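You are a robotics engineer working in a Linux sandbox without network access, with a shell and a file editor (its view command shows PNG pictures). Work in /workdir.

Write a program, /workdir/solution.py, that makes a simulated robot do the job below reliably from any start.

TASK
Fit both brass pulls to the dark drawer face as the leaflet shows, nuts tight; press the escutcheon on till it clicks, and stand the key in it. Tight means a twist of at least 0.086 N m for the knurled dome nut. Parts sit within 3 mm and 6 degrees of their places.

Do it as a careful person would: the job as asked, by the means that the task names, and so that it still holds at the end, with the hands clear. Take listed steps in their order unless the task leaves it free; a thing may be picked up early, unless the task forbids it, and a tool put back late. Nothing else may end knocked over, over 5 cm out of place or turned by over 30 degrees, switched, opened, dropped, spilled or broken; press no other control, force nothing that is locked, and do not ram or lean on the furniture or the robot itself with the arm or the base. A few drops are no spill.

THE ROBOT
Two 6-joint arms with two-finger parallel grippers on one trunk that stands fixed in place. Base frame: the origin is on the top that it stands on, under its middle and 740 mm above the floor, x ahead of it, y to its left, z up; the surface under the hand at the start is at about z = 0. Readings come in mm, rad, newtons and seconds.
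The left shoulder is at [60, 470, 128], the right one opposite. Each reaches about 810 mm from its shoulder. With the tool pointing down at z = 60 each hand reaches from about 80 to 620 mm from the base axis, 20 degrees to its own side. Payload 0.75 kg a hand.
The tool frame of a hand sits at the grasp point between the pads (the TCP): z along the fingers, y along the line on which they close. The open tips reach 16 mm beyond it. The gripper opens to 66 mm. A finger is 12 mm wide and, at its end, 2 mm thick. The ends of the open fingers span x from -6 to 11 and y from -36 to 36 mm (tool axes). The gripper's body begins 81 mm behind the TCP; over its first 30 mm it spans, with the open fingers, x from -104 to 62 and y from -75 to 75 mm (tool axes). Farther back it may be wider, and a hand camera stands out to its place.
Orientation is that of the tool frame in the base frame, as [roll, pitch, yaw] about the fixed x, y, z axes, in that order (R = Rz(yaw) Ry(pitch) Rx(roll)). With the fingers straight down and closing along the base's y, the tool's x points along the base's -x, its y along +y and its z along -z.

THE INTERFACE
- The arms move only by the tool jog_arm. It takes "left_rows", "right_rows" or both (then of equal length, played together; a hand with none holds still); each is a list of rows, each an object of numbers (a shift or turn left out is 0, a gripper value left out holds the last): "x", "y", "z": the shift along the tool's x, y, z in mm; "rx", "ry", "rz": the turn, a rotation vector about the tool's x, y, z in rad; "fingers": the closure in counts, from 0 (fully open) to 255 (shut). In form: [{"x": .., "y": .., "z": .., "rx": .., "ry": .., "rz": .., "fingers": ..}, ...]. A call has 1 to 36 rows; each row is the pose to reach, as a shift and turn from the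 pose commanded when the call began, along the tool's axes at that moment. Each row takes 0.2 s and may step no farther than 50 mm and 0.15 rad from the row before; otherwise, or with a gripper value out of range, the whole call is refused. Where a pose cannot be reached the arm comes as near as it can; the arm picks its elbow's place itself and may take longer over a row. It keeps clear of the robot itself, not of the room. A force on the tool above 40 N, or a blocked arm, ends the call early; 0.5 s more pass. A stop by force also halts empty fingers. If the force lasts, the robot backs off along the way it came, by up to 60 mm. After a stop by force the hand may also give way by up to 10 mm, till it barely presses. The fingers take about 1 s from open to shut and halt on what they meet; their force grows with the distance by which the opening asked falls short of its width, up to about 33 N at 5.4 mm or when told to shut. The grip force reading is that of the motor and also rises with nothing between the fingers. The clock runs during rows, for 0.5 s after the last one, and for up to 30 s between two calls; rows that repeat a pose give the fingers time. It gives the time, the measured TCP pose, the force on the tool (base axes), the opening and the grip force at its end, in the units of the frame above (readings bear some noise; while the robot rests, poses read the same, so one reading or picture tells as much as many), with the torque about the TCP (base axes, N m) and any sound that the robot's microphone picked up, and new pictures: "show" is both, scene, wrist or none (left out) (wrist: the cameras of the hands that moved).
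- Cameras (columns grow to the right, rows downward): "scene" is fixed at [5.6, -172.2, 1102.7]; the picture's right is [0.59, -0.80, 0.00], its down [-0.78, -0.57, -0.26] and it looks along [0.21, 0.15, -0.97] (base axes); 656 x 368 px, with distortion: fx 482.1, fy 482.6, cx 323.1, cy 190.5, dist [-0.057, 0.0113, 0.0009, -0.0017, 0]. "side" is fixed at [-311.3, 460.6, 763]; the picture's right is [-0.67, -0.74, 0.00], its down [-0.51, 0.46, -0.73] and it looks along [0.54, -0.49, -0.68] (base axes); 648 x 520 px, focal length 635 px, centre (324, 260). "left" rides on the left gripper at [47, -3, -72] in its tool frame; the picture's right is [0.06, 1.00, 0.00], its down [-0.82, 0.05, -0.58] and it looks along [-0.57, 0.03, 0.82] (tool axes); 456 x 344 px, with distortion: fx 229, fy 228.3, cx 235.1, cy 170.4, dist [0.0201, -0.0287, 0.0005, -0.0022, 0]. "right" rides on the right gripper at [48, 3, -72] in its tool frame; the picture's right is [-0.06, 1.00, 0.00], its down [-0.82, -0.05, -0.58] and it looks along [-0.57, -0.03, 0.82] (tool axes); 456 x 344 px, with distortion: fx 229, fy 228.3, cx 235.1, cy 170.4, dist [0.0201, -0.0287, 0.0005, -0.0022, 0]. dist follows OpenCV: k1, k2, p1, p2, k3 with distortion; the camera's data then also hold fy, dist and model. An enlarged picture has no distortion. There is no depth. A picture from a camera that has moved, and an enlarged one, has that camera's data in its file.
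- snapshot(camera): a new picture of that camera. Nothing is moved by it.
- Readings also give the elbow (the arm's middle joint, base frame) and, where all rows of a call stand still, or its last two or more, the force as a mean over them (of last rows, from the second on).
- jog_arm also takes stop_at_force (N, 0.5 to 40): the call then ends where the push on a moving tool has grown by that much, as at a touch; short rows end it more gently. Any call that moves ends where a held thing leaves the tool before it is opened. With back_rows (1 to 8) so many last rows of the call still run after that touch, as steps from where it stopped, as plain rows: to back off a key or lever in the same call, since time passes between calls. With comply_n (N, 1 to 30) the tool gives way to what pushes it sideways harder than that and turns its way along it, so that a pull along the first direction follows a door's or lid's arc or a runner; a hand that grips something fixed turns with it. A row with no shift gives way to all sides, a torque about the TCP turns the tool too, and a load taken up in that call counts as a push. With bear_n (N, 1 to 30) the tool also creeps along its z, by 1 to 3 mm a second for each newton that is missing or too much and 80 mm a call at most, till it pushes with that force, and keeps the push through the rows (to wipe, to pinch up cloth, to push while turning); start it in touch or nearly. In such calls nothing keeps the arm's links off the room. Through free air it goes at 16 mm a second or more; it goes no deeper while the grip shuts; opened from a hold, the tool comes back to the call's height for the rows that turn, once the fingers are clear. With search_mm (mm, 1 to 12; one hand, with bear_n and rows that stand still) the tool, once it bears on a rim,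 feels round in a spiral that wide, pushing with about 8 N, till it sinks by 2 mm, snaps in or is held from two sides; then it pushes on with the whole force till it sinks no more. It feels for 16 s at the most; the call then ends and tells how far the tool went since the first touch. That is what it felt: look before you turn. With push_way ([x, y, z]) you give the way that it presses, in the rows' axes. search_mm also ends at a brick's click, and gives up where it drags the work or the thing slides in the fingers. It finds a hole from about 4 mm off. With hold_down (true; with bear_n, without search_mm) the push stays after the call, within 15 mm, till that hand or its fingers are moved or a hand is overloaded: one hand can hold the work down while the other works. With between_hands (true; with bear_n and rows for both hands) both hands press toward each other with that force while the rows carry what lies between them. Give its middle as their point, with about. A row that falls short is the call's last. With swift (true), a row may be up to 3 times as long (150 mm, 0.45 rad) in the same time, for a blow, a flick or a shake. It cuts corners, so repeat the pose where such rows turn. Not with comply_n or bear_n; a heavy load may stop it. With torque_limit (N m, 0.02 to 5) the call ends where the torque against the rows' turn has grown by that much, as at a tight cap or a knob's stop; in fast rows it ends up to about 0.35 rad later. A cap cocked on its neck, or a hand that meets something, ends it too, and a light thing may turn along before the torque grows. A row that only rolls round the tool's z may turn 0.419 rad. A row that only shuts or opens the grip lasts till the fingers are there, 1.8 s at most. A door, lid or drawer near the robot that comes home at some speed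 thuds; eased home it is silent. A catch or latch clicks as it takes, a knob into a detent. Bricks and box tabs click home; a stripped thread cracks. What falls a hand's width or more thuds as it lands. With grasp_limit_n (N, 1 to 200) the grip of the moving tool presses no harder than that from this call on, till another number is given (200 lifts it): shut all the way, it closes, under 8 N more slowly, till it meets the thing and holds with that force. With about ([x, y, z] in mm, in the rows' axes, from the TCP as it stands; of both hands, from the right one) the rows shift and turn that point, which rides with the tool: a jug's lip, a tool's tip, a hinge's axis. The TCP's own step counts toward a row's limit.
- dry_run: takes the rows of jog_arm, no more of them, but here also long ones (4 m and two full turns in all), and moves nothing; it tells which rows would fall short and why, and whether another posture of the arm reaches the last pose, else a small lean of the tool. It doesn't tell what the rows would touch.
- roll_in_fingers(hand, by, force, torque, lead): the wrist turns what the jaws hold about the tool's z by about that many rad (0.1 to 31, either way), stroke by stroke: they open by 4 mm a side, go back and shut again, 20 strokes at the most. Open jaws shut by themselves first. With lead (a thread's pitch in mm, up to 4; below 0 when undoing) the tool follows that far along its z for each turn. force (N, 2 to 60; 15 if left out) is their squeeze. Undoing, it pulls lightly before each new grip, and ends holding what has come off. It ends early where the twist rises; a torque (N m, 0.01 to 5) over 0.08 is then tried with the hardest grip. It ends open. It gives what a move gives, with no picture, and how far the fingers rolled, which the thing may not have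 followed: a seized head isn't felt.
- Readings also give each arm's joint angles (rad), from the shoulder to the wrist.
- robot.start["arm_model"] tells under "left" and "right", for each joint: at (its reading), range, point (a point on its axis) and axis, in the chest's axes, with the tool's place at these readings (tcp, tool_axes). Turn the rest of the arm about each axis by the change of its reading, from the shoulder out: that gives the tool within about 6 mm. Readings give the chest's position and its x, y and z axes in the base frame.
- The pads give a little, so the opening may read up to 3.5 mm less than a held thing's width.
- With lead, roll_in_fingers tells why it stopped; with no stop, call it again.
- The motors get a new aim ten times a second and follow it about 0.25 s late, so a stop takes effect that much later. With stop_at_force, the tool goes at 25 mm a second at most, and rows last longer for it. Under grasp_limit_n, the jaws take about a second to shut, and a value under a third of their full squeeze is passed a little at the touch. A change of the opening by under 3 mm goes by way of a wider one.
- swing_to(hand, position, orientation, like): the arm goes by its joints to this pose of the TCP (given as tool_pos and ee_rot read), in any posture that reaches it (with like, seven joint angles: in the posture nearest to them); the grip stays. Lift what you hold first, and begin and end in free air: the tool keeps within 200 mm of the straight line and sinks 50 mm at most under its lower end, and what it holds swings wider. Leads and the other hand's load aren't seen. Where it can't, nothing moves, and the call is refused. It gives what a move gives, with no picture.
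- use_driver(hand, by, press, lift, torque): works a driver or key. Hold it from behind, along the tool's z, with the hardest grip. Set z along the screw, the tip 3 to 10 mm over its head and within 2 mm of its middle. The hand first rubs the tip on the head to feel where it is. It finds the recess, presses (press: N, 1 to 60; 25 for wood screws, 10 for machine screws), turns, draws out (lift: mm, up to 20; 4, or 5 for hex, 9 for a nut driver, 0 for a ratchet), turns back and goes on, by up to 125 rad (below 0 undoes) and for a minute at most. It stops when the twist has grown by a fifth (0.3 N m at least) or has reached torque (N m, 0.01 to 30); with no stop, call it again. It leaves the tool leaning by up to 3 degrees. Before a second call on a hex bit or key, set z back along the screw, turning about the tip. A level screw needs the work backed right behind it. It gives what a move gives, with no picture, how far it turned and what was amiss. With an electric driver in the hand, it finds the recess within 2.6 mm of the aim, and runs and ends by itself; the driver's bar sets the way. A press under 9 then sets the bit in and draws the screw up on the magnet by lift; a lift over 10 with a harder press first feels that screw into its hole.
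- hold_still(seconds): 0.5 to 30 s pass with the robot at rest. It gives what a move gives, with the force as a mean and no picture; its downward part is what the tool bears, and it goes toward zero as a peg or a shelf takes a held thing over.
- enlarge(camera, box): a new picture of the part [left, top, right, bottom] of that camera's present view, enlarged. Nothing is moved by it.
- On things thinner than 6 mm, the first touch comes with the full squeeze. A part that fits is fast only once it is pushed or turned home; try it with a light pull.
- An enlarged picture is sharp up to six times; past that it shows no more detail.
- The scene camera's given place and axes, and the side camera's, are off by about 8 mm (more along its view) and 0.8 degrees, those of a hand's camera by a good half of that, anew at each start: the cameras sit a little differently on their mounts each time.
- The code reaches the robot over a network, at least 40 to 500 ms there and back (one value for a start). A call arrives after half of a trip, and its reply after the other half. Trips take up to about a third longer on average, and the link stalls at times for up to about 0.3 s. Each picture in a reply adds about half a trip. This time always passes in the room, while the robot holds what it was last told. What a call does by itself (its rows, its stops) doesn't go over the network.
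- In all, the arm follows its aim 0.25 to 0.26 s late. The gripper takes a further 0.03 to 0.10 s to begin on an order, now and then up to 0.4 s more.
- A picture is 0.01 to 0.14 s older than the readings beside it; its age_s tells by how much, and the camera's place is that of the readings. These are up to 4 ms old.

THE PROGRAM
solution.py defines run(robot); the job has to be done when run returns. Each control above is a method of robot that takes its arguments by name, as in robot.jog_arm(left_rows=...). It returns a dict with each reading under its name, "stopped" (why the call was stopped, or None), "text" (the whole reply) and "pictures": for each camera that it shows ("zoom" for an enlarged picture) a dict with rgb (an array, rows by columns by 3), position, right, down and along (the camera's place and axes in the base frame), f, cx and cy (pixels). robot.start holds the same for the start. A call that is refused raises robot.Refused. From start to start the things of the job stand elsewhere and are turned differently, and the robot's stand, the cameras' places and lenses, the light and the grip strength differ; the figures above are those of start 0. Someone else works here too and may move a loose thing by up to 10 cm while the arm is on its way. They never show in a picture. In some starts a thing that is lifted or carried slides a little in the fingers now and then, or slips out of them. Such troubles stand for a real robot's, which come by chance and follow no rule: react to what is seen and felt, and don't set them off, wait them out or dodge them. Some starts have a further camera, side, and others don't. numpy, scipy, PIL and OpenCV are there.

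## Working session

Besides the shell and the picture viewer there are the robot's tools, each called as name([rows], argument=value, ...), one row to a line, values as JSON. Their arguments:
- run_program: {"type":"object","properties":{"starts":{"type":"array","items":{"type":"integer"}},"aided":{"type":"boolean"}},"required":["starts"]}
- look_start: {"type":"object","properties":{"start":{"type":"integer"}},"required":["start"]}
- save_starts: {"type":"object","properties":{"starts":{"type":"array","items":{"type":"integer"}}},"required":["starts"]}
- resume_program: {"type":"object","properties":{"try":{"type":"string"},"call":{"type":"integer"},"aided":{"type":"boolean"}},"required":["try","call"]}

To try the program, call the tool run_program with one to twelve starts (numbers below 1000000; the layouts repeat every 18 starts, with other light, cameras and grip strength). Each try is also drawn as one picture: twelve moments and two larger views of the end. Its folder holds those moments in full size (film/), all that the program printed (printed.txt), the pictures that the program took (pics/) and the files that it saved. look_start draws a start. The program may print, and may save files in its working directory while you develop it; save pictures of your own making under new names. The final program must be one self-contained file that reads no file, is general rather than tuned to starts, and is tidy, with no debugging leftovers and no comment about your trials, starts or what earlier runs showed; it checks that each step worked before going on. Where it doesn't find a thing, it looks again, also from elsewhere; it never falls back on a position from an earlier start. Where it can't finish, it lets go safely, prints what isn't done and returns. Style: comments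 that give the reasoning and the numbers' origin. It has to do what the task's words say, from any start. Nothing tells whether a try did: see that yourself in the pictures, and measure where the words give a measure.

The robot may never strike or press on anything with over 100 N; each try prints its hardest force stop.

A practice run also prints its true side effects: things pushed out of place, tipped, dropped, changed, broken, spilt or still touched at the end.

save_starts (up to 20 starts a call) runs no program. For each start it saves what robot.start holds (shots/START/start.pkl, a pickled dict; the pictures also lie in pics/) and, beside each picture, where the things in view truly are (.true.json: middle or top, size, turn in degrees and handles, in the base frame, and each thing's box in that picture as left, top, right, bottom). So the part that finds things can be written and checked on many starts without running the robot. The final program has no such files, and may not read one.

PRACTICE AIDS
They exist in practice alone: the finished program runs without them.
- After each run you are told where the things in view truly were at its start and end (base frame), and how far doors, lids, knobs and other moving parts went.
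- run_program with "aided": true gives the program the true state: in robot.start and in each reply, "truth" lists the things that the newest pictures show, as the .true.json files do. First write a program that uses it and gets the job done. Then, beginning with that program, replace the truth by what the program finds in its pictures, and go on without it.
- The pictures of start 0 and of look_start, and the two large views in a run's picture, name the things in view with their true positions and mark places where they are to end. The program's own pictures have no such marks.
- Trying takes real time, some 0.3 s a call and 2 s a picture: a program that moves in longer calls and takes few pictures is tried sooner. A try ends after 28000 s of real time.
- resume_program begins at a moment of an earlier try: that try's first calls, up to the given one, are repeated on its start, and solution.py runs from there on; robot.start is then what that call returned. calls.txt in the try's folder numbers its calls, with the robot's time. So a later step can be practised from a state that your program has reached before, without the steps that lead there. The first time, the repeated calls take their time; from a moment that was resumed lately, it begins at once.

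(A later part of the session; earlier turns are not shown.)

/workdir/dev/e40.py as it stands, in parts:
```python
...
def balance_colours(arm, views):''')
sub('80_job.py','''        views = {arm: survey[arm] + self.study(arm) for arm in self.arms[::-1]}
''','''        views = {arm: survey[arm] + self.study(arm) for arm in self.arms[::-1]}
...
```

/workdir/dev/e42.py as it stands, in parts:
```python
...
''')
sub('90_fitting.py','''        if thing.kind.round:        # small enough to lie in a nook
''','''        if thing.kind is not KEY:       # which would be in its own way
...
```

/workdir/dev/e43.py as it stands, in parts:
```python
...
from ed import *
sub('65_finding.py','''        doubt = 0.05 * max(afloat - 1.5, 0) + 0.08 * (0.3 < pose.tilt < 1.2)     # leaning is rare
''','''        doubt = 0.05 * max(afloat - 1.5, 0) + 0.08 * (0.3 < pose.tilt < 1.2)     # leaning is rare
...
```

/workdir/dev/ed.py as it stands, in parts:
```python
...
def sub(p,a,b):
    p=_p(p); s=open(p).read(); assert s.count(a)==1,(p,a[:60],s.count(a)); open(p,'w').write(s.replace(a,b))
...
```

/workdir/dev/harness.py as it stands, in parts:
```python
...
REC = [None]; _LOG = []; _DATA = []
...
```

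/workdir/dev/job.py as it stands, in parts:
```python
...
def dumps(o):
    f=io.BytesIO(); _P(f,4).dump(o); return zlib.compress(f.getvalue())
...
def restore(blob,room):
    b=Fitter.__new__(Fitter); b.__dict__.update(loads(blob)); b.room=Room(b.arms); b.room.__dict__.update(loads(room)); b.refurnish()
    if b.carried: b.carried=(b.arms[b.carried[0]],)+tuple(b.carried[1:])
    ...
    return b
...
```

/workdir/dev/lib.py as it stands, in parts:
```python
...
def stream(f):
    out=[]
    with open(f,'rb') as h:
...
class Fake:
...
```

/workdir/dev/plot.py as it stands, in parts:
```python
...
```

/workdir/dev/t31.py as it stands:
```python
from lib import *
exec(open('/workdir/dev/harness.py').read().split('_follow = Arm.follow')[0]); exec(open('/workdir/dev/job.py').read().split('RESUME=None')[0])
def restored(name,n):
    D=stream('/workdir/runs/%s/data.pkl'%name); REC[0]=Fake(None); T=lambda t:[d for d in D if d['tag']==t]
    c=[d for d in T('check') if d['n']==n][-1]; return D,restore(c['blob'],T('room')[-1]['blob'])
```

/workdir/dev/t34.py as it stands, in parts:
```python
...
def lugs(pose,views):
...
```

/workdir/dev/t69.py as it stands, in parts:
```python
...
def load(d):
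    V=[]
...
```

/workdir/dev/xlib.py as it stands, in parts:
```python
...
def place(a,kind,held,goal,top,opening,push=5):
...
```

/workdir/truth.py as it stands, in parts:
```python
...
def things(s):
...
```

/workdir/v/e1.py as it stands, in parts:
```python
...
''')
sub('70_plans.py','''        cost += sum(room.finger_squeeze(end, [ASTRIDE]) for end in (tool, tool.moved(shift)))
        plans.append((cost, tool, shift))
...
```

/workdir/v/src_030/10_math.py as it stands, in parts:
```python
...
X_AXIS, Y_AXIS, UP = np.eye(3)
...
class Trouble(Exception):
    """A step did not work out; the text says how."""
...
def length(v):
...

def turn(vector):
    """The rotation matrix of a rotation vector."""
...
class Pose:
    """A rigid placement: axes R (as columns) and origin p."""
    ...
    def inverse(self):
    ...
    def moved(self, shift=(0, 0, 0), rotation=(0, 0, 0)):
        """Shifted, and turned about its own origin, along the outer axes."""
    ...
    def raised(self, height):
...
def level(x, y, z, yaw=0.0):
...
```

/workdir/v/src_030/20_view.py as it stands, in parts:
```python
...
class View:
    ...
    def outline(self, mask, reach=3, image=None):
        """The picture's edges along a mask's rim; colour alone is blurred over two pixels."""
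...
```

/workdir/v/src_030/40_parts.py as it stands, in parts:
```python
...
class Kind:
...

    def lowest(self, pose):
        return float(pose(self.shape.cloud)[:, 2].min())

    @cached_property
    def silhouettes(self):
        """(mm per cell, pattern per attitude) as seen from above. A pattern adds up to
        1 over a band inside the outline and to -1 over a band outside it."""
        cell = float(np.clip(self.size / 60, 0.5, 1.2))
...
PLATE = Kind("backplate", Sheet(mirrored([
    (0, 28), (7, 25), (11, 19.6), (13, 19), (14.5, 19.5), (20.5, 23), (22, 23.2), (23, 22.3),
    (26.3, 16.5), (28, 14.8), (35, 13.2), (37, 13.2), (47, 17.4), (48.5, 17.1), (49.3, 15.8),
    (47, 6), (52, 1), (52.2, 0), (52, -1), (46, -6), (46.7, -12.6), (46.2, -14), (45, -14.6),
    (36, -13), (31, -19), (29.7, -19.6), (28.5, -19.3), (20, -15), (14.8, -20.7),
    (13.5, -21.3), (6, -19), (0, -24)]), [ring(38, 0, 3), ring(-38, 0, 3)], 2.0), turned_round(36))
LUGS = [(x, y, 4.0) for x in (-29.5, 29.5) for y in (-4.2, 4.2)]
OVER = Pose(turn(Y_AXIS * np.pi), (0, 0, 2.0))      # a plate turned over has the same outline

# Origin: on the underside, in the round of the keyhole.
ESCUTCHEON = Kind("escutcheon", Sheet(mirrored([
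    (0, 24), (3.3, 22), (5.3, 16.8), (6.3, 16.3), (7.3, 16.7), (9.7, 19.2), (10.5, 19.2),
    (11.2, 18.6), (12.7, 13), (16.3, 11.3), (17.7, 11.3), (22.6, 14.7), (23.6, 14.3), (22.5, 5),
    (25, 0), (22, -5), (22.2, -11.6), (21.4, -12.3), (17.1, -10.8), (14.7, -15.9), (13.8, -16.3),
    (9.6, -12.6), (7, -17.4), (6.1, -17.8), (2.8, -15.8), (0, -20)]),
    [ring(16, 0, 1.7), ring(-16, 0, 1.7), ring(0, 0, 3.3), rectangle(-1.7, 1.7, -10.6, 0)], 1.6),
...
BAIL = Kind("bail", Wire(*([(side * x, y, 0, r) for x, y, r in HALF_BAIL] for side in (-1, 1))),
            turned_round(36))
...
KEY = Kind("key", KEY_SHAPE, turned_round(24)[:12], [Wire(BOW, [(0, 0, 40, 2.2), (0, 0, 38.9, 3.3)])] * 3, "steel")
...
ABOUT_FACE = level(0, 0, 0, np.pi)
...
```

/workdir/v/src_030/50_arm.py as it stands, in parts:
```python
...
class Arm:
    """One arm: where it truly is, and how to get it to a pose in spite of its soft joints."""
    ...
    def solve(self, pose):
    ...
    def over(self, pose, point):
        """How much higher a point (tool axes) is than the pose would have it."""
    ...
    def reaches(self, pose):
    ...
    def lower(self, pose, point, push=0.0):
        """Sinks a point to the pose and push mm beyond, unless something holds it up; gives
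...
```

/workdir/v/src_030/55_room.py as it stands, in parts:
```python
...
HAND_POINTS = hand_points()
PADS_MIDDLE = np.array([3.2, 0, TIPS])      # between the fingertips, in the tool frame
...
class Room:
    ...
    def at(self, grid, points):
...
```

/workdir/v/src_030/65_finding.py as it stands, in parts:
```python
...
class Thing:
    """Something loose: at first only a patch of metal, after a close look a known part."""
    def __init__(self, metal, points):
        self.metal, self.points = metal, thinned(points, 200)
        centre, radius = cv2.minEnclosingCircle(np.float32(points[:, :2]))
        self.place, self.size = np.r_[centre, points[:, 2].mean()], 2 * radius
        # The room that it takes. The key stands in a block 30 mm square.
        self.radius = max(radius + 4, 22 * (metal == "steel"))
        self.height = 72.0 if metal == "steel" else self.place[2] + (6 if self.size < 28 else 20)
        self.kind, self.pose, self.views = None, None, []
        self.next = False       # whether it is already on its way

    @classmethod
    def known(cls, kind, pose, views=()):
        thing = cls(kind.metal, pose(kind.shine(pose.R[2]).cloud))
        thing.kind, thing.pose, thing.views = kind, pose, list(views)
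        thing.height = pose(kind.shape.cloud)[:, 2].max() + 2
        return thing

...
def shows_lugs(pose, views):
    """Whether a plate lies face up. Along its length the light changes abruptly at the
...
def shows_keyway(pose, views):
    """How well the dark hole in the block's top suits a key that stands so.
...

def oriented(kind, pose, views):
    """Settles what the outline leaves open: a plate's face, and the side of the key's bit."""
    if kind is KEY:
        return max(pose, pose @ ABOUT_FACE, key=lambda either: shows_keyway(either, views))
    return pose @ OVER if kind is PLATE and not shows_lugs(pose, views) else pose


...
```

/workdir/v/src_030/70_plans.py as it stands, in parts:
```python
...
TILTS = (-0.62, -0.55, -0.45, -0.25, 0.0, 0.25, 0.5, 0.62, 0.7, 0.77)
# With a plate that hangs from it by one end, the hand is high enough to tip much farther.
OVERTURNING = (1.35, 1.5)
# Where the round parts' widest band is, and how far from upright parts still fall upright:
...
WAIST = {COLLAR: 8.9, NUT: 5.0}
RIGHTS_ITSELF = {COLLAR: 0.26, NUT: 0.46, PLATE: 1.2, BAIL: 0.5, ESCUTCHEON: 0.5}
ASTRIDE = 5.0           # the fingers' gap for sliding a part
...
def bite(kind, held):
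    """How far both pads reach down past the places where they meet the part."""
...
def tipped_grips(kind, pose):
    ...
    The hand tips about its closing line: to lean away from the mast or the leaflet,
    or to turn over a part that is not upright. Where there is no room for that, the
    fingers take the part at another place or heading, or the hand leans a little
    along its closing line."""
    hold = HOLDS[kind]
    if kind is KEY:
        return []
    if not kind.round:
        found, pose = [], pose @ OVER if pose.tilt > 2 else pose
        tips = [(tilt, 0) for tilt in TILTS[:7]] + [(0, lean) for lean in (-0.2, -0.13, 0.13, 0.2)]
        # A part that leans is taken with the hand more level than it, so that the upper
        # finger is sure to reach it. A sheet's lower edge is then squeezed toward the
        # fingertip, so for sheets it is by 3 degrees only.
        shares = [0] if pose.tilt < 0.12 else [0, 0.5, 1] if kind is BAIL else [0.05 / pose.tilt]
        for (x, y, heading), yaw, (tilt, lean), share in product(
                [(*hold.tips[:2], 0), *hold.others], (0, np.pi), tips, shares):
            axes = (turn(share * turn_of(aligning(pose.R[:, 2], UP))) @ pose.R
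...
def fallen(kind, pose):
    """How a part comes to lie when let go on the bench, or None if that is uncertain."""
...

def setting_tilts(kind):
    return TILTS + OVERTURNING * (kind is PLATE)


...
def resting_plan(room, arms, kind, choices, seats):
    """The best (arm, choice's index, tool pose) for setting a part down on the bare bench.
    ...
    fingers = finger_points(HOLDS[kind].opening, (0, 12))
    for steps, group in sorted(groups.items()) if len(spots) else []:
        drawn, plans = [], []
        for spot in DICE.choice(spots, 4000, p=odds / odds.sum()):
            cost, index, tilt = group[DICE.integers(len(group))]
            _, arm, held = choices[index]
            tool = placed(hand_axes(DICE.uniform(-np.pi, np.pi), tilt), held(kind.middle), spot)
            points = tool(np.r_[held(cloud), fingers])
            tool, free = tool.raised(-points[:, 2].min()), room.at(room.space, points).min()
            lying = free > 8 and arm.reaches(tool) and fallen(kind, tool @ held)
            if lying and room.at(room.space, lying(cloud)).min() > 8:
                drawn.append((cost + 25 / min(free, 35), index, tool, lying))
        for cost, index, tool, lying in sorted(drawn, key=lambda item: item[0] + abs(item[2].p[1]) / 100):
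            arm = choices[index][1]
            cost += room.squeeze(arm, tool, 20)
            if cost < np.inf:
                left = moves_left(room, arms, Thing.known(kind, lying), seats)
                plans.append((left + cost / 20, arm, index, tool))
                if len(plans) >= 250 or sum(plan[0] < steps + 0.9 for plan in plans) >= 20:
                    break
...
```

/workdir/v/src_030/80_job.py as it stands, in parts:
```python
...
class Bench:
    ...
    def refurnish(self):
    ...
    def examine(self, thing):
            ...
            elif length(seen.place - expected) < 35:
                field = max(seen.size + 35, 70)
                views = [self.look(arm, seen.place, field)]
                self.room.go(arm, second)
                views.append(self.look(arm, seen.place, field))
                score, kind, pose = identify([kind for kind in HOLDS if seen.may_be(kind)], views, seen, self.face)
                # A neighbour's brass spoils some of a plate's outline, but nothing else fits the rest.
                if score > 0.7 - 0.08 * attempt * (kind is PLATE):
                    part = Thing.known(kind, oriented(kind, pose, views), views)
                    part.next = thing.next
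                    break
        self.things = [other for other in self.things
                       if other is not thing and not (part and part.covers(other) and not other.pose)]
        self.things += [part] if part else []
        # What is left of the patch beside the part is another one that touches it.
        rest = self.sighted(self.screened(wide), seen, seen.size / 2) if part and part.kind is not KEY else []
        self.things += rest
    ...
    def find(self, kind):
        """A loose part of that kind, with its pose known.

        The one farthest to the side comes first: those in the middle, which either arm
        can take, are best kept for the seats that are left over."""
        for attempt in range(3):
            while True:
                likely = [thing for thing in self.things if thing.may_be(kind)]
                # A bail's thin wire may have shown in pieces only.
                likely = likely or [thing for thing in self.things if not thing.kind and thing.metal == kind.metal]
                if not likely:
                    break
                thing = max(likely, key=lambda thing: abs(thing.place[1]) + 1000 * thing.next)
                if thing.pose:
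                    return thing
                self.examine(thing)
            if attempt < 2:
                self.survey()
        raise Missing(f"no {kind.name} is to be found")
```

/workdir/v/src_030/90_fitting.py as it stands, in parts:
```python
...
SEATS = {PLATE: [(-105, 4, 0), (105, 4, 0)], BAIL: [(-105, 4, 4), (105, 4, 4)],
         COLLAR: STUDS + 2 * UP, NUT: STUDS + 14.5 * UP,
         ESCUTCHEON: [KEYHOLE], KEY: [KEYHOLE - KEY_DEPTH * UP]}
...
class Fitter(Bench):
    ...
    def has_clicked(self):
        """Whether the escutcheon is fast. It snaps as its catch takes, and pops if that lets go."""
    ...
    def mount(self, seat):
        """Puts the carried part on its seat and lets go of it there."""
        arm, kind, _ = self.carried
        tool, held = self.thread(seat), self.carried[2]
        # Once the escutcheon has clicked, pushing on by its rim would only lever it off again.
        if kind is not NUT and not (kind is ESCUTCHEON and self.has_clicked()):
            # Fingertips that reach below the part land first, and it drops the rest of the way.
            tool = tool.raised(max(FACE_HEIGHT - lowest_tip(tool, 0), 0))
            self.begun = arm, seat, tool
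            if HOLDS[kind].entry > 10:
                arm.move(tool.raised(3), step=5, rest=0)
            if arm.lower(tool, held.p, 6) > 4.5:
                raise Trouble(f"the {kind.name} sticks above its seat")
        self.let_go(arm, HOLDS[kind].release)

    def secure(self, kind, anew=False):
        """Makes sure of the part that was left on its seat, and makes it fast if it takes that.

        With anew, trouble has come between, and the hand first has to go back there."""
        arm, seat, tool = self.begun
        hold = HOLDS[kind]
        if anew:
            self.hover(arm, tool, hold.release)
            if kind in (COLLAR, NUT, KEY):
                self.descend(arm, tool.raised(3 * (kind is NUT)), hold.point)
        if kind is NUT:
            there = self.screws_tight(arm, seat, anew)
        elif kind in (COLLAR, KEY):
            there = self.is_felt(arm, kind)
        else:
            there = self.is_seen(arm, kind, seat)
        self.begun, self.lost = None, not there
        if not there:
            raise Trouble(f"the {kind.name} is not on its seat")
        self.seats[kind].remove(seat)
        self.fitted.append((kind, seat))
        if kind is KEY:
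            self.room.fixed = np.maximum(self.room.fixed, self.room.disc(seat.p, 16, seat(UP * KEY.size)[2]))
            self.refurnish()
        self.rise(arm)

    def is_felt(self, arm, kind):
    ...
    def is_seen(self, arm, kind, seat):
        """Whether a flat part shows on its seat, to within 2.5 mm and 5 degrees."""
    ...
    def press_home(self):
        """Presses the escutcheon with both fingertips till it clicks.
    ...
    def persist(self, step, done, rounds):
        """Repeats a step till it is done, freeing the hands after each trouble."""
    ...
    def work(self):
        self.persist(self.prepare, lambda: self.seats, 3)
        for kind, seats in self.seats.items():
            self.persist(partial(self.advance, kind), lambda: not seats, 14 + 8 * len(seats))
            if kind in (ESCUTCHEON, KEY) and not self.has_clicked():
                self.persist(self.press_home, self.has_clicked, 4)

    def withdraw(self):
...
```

View /workdir/v/o.png

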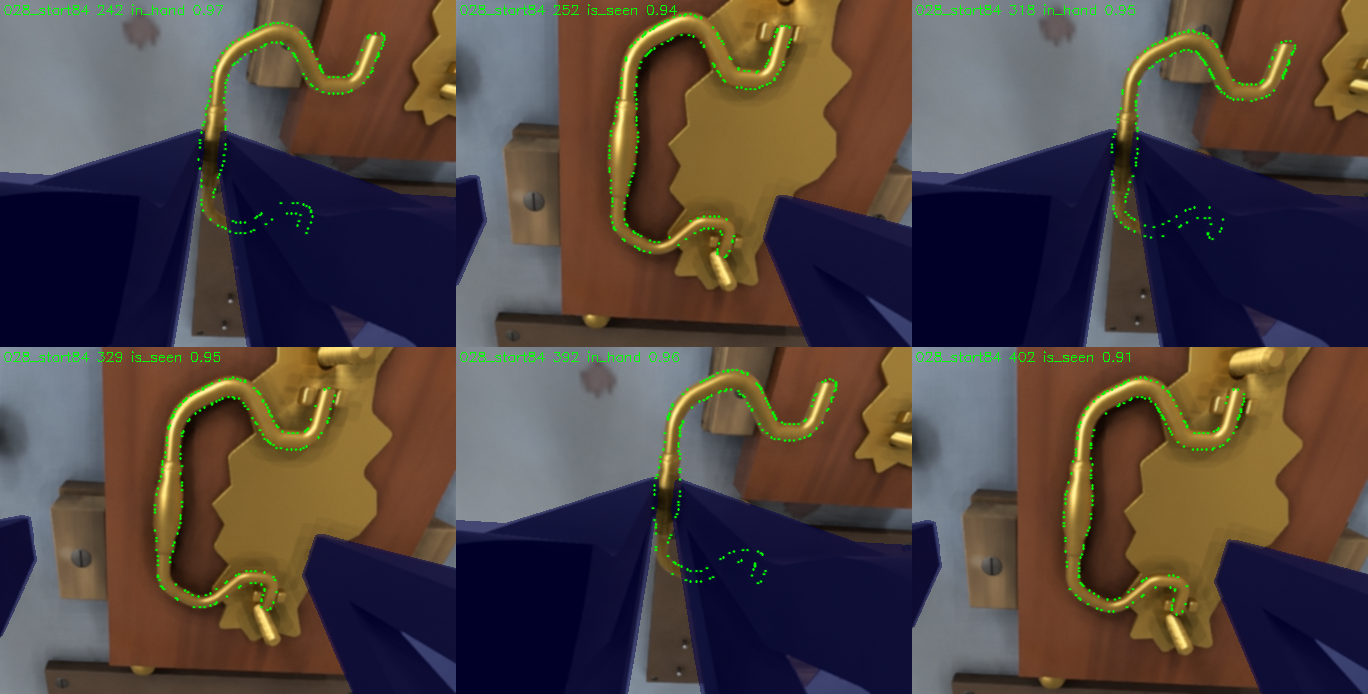

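```bash
cd /workdir; grep -c PRESS runs/02[89]_start*/log.txt | awk -F: '{printf "%s ",$2}'; echo; python - <<'EOF'
import sys
sys.path.insert(0,'dev')
from ed import *
# --- turning over
sub('40_parts.py','''OVER = Pose(turn(Y_AXIS * np.pi), (0, 0, 2.0))      # a plate turned over has the same outline
''','')
sub('40_parts.py','''    def lowest(self, pose):
        return float(pose(self.shape.cloud)[:, 2].min())
''','''    def lowest(self, pose):
        return float(pose(self.shape.cloud)[:, 2].min())

    def overturned(self, pose):
        """A flat part with its other face up, which gives the same outline."""
        return pose @ Pose(turn(Y_AXIS * np.pi), 2 * self.middle * UP)
''')
sub('65_finding.py','''def oriented(kind, pose, views):
    """Settles what the outline leaves open: a plate's face, and the side of the key's bit."""
    if kind is KEY:
        return max(pose, pose @ ABOUT_FACE, key=lambda either: shows_keyway(either, views))
    return pose @ OVER if kind is PLATE and not shows_lugs(pose, views) else pose
''','''def oriented(kind, pose, views, face_down=False):
    """Settles what the outline leaves open: a sheet's face, and the side of the key's bit.

    The escutcheon's faces look alike, so it is taken to lie as it did before."""
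    if kind is KEY:
        return max(pose, pose @ ABOUT_FACE, key=lambda either: shows_keyway(either, views))
    face_down = not shows_lugs(pose, views) if kind is PLATE else face_down and kind is ESCUTCHEON
    return kind.overturned(pose) if face_down else pose
''')
sub('65_finding.py','''        self.next = False       # whether it is already on its way
''','''        self.next = False       # whether it is already on its way
        self.face_down = False  # as far as is known
''')
sub('65_finding.py','''        thing.kind, thing.pose, thing.views = kind, pose, list(views)
''','''        thing.kind, thing.pose, thing.views, thing.face_down = kind, pose, list(views), pose.tilt > 2
''')
sub('80_job.py','oriented(kind, pose, views), views)','oriented(kind, pose, views, thing.face_down), views)')
sub('70_plans.py','pose @ OVER if pose.tilt > 2 else pose','kind.overturned(pose) if pose.tilt > 2 else pose')
sub('70_plans.py','''# With a plate that hangs from it by one end, the hand is high enough to tip much farther.
OVERTURNING = (1.35, 1.5)''','''# To turn a sheet over it tips much farther, and has to stay higher for that.
OVERTURNING = (1.35, 1.5, 1.7)''')
sub('70_plans.py','BAIL: 0.5, ESCUTCHEON: 0.5}','BAIL: 0.5, ESCUTCHEON: 1.2}')
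sub('70_plans.py','''def setting_tilts(kind):
    return TILTS + OVERTURNING * (kind is PLATE)''','''def setting_tilts(kind):
    return TILTS + OVERTURNING * (kind in (PLATE, ESCUTCHEON))''')
sub('70_plans.py','''            tool, free = tool.raised(-points[:, 2].min()), room.at(room.space, points).min()
            lying = free > 8 and arm.reaches(tool) and fallen(kind, tool @ held)
            if lying and room.at(room.space, lying(cloud)).min() > 8:
                drawn.append((cost + 25 / min(free, 35), index, tool, lying))''',
'''            # Tipped that far, the hand keeps 15 mm over the bench, and the part drops what is left.
            drop = max(points[:, 2].min() + 15 - tool(HAND_POINTS)[:, 2].min(), 0) * (tilt in OVERTURNING)
            tool, free = tool.raised(drop - points[:, 2].min()), room.at(room.space, points).min()
            lying = free > 8 + drop / 2 and arm.reaches(tool) and fallen(kind, tool @ held)
            if lying and room.at(room.space, lying(cloud)).min() > 8 + drop / 2:
                drawn.append((cost + 25 / min(free, 35) + drop / 30, index, tool, lying))''')
# --- things on the face first
sub('80_job.py','''        The one farthest to the side comes first: those in the middle, which either arm
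        can take, are best kept for the seats that are left over."""''',
'''        One that lies on the drawer face comes first, as it may block a seat. Otherwise it is
        the one farthest to the side: those in the middle, which either arm can take, are
        best kept for the seats that are left over."""''')
sub('80_job.py','''                thing = max(likely, key=lambda thing: abs(thing.place[1]) + 1000 * thing.next)''',
'''                thing = max(likely, key=lambda thing: (self.room.at(self.room.board, thing.place),
                                                       thing.next, abs(thing.place[1])))''')
# --- bail: no push
sub('90_fitting.py','''            if arm.lower(tool, held.p, 6) > 4.5:''','''            # A push also draws the hand outward, and a bail would slide along in its lugs.
            if arm.lower(tool, held.p, 6 * (kind is not BAIL)) > 4.5:''')
# --- escutcheon: done only once it has clicked
sub('90_fitting.py','''            there = self.is_seen(arm, kind, seat)
        self.begun, self.lost = None, not there
        if not there:
            raise Trouble(f"the {kind.name} is not on its seat")
''','''            there = self.is_seen(arm, kind, seat)
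        for _ in range(3):
            if there and kind is ESCUTCHEON and not self.has_clicked():
                self.press_home()
        self.begun, self.lost = None, not there
        if not there:
            raise Trouble(f"the {kind.name} is not on its seat")
        if kind is ESCUTCHEON and not self.has_clicked():
            self.things.append(Thing.known(kind, kind.overturned(seat)))
            raise Trouble("the escutcheon does not click, and so is taken to lie face down")
''')
sub('90_fitting.py','''            self.persist(partial(self.advance, kind), lambda: not seats, 14 + 8 * len(seats))
            if kind in (ESCUTCHEON, KEY) and not self.has_clicked():
                self.persist(self.press_home, self.has_clicked, 4)
''','''            self.persist(partial(self.advance, kind), lambda: not seats, 24 + 8 * len(seats))
        if not self.has_clicked():      # the key may have levered the escutcheon loose
            self.persist(self.press_home, self.has_clicked, 4)
''')
EOF
grep -n "OVER\b" src/*; cat dev/t67.py | head -30; sed -n 1,12p dev/t27.py | cut -c1-200; python - <<'EOF'
import json
print(json.dumps(json.load(open('/workdir/shots/6/pics/'+[f for f in __import__('os').listdir('/workdir/shots/6/pics') if f.endswith('scene.true.json')][0])))[:600])
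EOF
```

```text
0 1 1 1 1 1 0 0 0 1 1 1 1 1 1 0 0 1 1 1 1 0 
from lib import *
from t31 import restore,REC
K={k.name:k for k in HOLDS}
def allowed(s,pose):
    q=s.solve(pose); return length((pose.p-s.shoulder)[:2])>160
Arm.is_allowed=allowed
for pat in sys.argv[1:]:
  for f in sorted(glob.glob('/workdir/runs/%s/data.pkl'%pat)):
    name=f.split('/')[-2]; r=Run(name); REC[0]=Fake(None); T=r.tagged
    b=restore(T('check')[0]['blob'],T('room')[-1]['blob']); old=b.room.trays
    ks=[k for k in sorted(r.V) if k<r.learned_at and not len(r.V[k]['args'])][:16]
    room=Room(r.arms); room.chart([r.view(k) for k in ks],r.face); new=room.trays; seen=[]
    for d in T('fit'):
        if d['who']!='pick' or d['kind']=='key' or any(length(d['p']-p)<3 for p in seen): continue
        seen.append(d['p']); th=Thing.known(K[d['kind']],Pose(d['R'],d['p'])); res=[]
        for trays in (old,new):
            b.room.trays=trays; b.things=[]; b.refurnish()
            for g in (square_grips,tipped_grips):
                if trays is old:
                    w=ways_to_take(b.room,b.arms,th,g)
                    if th.kind.round: w=[(c+b.room.finger_squeeze(a.poised(t,PADS_MIDDLE,PAUSE),[HOLDS[th.kind].opening]),a,t) for c,a,t in w]
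                    w=sorted([x for x in w if x[0]<np.inf and x[1].is_allowed(x[2])],key=lambda x:x[0])
                else: w=b.ways(th,g)
                if w: break
            res.append((g.__name__[:3],len(w),w[0][0] if w else 99,th.pose.inverse()(w[0][2](PADS_MIDDLE)).round()[:2] if w else np.zeros(2),180-w[0][2].tilt*57.3 if w else 0))
        if res[0][0]!=res[1][0] or abs(res[0][2]-res[1][2])>1 or not res[1][1]:
            print(name[-3:],d['n'],d['kind'][:4],d['p'].round(),'t%.0f'%(th.pose.tilt*57.3),*['| %s n%d c%.1f at%s t%.0f'%x for x in res],flush=True)
    del r
# offline planner test: real charts, truth poses, teleporting arms
from lib import *
import lib,time
from truth import things
def tele(s,*poses,**k):
    for p in poses: s.q=np.clip(s.solve(p),LOWEST,HIGHEST)
Arm.move=tele
def true_pose(kind,t,rng):
    yaw=np.radians(t['yaw']); tilt=np.radians(t['tilt']); c=np.array(t['centre'])
    if kind.round: R=turn(UP*rng.uniform(0,6.3))@turn(X_AXIS*tilt)
    else: R=turn(UP*yaw)@turn(Y_AXIS*tilt*(kind is not KEY)*rng.choice([-1,1]))
    return placed(R,kind.middle,c-(UP*2 if kind is PLATE else 0))
{"time_s": 0.0, "things": [{"name": "brass backplate", "centre": [275.0, 436.0, 22.0], "size": [100.0, 50.0, 6.0], "yaw": -95.0, "tilt": 0, "foot_top_z": [19.0, 25.0], "box": [181, 93, 223, 120]}, {"name": "brass bail", "centre": [361.0, 308.0, 22.0], "size": [72.0, 45.0, 8.0], "yaw": 23.0, "tilt": 5, "foot_top_z": [15.0, 29.0], "box": [255, 76, 275, 104]}, {"name": "brass backplate", "centre": [357.0, 435.0, 22.0], "size": [100.0, 50.0, 6.0], "yaw": -90.0, "tilt": 0, "foot_top_z": [19.0, 25.0], "box": [207, 76, 236, 88]}, {"name": "brass bail", "centre": [188.0, 298.0, 3.0], "size": [72.0, 45
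```

```bash
cd /workdir && cat > dev/w2.py <<'EOF'
from lib import *
from t31 import restore,REC
import time
def allowed(s,pose): return length((pose.p-s.shoulder)[:2])>160
Arm.is_allowed=allowed
for name in sys.argv[1:]:
    D=stream('/workdir/runs/%s/data.pkl'%name); REC[0]=Fake(None); T=lambda t:[d for d in D if d['tag']==t]
    c=[d for d in T('check') if d['what']=='escutcheon'][0]; b=restore(c['blob'],T('room')[-1]['blob'])
    for kind,pose in ((ESCUTCHEON,b.seats[ESCUTCHEON][0]),(ESCUTCHEON,level(170,-50,0,1)),(ESCUTCHEON,level(170,120,0,2.5)),(PLATE,level(160,-30,4,2))):
        t0=time.time(); th=Thing.known(kind,kind.overturned(pose)); b.things=[t for t in b.things if t.kind is KEY]+[th]; b.refurnish()
        ways=b.ways(th,tipped_grips); ch=[(c,a,t.inverse()@th.pose) for c,a,t in ways]
        try:
            a,i,tool=resting_plan(b.room,b.arms,kind,ch,[b.face.moved(b.face.R@at) for at in SEATS[kind]]); p=tool@ch[i][2]
            print(name[4:],kind.name[:3],pose.p.round(),len(ways),a.name,'pick t%.0f c%.1f bite %.1f'%(180-ways[i][2].tilt*57.3,ways[i][0],bite(kind,ch[i][2])),'at',th.pose.inverse()(ways[i][2](PADS_MIDDLE)).round(),'set t%.0f'%(180-tool.tilt*57.3),'part t%.0f low %.0f'%(p.tilt*57.3,kind.lowest(p)),p.p.round()[:2],'q',a.solve(tool).round(1),'%.0fs'%(time.time()-t0))
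        except Trouble as t: print(name,kind.name,pose.p.round(),len(ways),t)
EOF
python dev/w2.py 029_start90 029_start91 029_start92 029_start96 029_start106 029_start94
```

```text
start90 esc [330. -95.  36.] 4 right pick t-0 c0.1 bite 1.6 at [0. 1. 2.] set t-0 part t180 low -0 [171. -14.] q [ 1.3  0.5  1.5 -0.   1.1  0.3] 1s
start90 esc [170. -50.   0.] 8 left pick t-0 c0.1 bite 1.6 at [0. 1. 2.] set t-0 part t180 low -0 [147.  39.] q [-1.4  0.5  1.6  0.1  1.   0.5] 1s
start90 esc [170. 120.   0.] 4 left pick t-0 c0.1 bite 1.6 at [0. 1. 2.] set t-0 part t180 low 0 [139.  12.] q [-1.4  0.6  1.5  0.1  1.1  0.3] 1s
start90 bac [160. -30.   4.] 84 right pick t26 c1.5 bite 2.3 at [3. 2. 4.] set t86 part t68 low 63 [ 181. -188.] q [ 1.9  0.3  2.4 -1.4  1.6 -0.4] 1s
start91 esc [330. 104.  36.] 4 left pick t-0 c0.1 bite 1.6 at [0. 1. 2.] set t-0 part t180 low -0 [168.  -1.] q [-1.3  0.6  1.4 -0.   1.1 -0. ] 1s
start91 esc [170. -50.   0.] 8 left pick t-0 c0.1 bite 1.6 at [0. 1. 2.] set t-0 part t180 low -0 [124.  48.] q [-1.4  0.4  1.7 -0.   1.  -0.2] 1s
start91 esc [170. 120.   0.] 4 left pick t-0 c0.1 bite 1.6 at [0. 1. 2.] set t-0 part t180 low 0 [137.  -5.] q [-1.4  0.6  1.4 -0.   1.1  0.4] 1s
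start91 bac [160. -30.   4.] 88 right pick t32 c4.8 bite 2.6 at [46.  1.  3.] set t86 part t63 low 27 [113. 191.] q [1.3 0.7 1.6 2.4 0.9 0.6] 2s
start92 esc [278.  53.  36.] 5 left pick t-0 c0.0 bite 1.6 at [0. 1. 2.] set t-0 part t180 low 0 [141.   0.] q [-1.4  0.6  1.5  0.   1.1  0.4] 2s
start92 esc [170. -50.   0.] 4 left pick t-0 c0.1 bite 1.6 at [0. 0. 2.] set t-0 part t180 low 0 [123.  46.] q [-1.4  0.4  1.7  0.   1.  -0.3] 2s
start92 esc [170. 120.   0.] 3 left pick t-0 c0.2 bite 1.6 at [0. 1. 2.] set t-0 part t180 low 0 [128. -10.] q [-1.5  0.6  1.4  0.   1.1  0. ] 1s
start92 bac [160. -30.   4.] 51 left pick t26 c4.4 bite 2.3 at [-3.  2.  4.] set t86 part t68 low 63 [103. 191.] q [-2.2  0.3  2.5  1.4  1.6  0.3] 1s
start96 esc [326.  55.  36.] 4 left pick t-0 c0.0 bite 1.6 at [0. 1. 2.] set t-0 part t180 low -0 [148.  10.] q [-1.4  0.6  1.5  0.   1.1  0.1] 2s
start96 esc [170. -50.   0.] 8 right pick t-0 c0.0 bite 1.6 at [0. 1. 2.] set t-0 part t180 low 0 [134.  52.] q [ 1.4  0.7  1.2  0.   1.3 -0. ] 1s
start96 esc [170. 120.   0.] 4 left pick t-0 c0.1 bite 1.6 at [0. 0. 2.] set t-0 part t180 low -0 [167.   2.] q [-1.4  0.6  1.4  0.   1.1 -0. ] 1s
start96 bac [160. -30.   4.] 86 right pick t32 c2.5 bite 1.8 at [24.  2.  3.] set t86 part t63 low 46 [ 94. 201.] q [1.3 0.7 1.5 2.2 0.9 0.7] 1s
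start106 esc [272. 107.  36.] 4 left pick t-0 c0.1 bite 1.6 at [0. 0. 2.] set t-0 part t180 low -0 [141.  29.] q [-1.4  0.5  1.6  0.1  1.  -0.4] 1s
start106 esc [170. -50.   0.] 2 left pick t-0 c1.9 bite 1.6 at [0. 1. 2.] set t-0 part t180 low -0 [139.  58.] q [-1.4  0.4  1.7  0.1  0.9 -0.3] 1s
start106 esc [170. 120.   0.] 2 left pick t-0 c1.4 bite 1.6 at [0. 1. 2.] set t-0 part t180 low 0 [130. -29.] q [-1.5  0.7  1.3  0.1  1.1 -1.2] 1s
start106 bac [160. -30.   4.] 28 left pick t36 c7.9 bite 2.3 at [-45.   1.   3.] set t86 part t59 low 30 [128. 166.] q [-2.2  0.2  2.7  1.6  1.4  0.2] 1s
start94 esc [330.  13.  36.] 8 left pick t-0 c0.3 bite 1.6 at [-0.  1.  2.] set t-0 part t180 low -0 [151.   5.] q [-1.4  0.6  1.5 -0.1  1.1  0.2] 2s
start94 esc [170. -50.   0.] 8 right pick t-0 c0.0 bite 1.6 at [0. 1. 2.] set t-0 part t180 low 0 [174.  42.] q [ 1.4  0.7  1.2 -0.1  1.3  0.3] 2s
start94 esc [170. 120.   0.] 4 left pick t-0 c0.1 bite 1.6 at [0. 1. 2.] set t-0 part t180 low 0 [137.  13.] q [-1.4  0.5  1.5 -0.1  1.   0.1] 2s
start94 bac [160. -30.   4.] 84 right pick t26 c2.2 bite 2.5 at [24.  2.  4.] set t86 part t68 low 43 [ 181. -193.] q [ 2.   0.3  2.4 -1.4  1.6 -0.4] 1s
```

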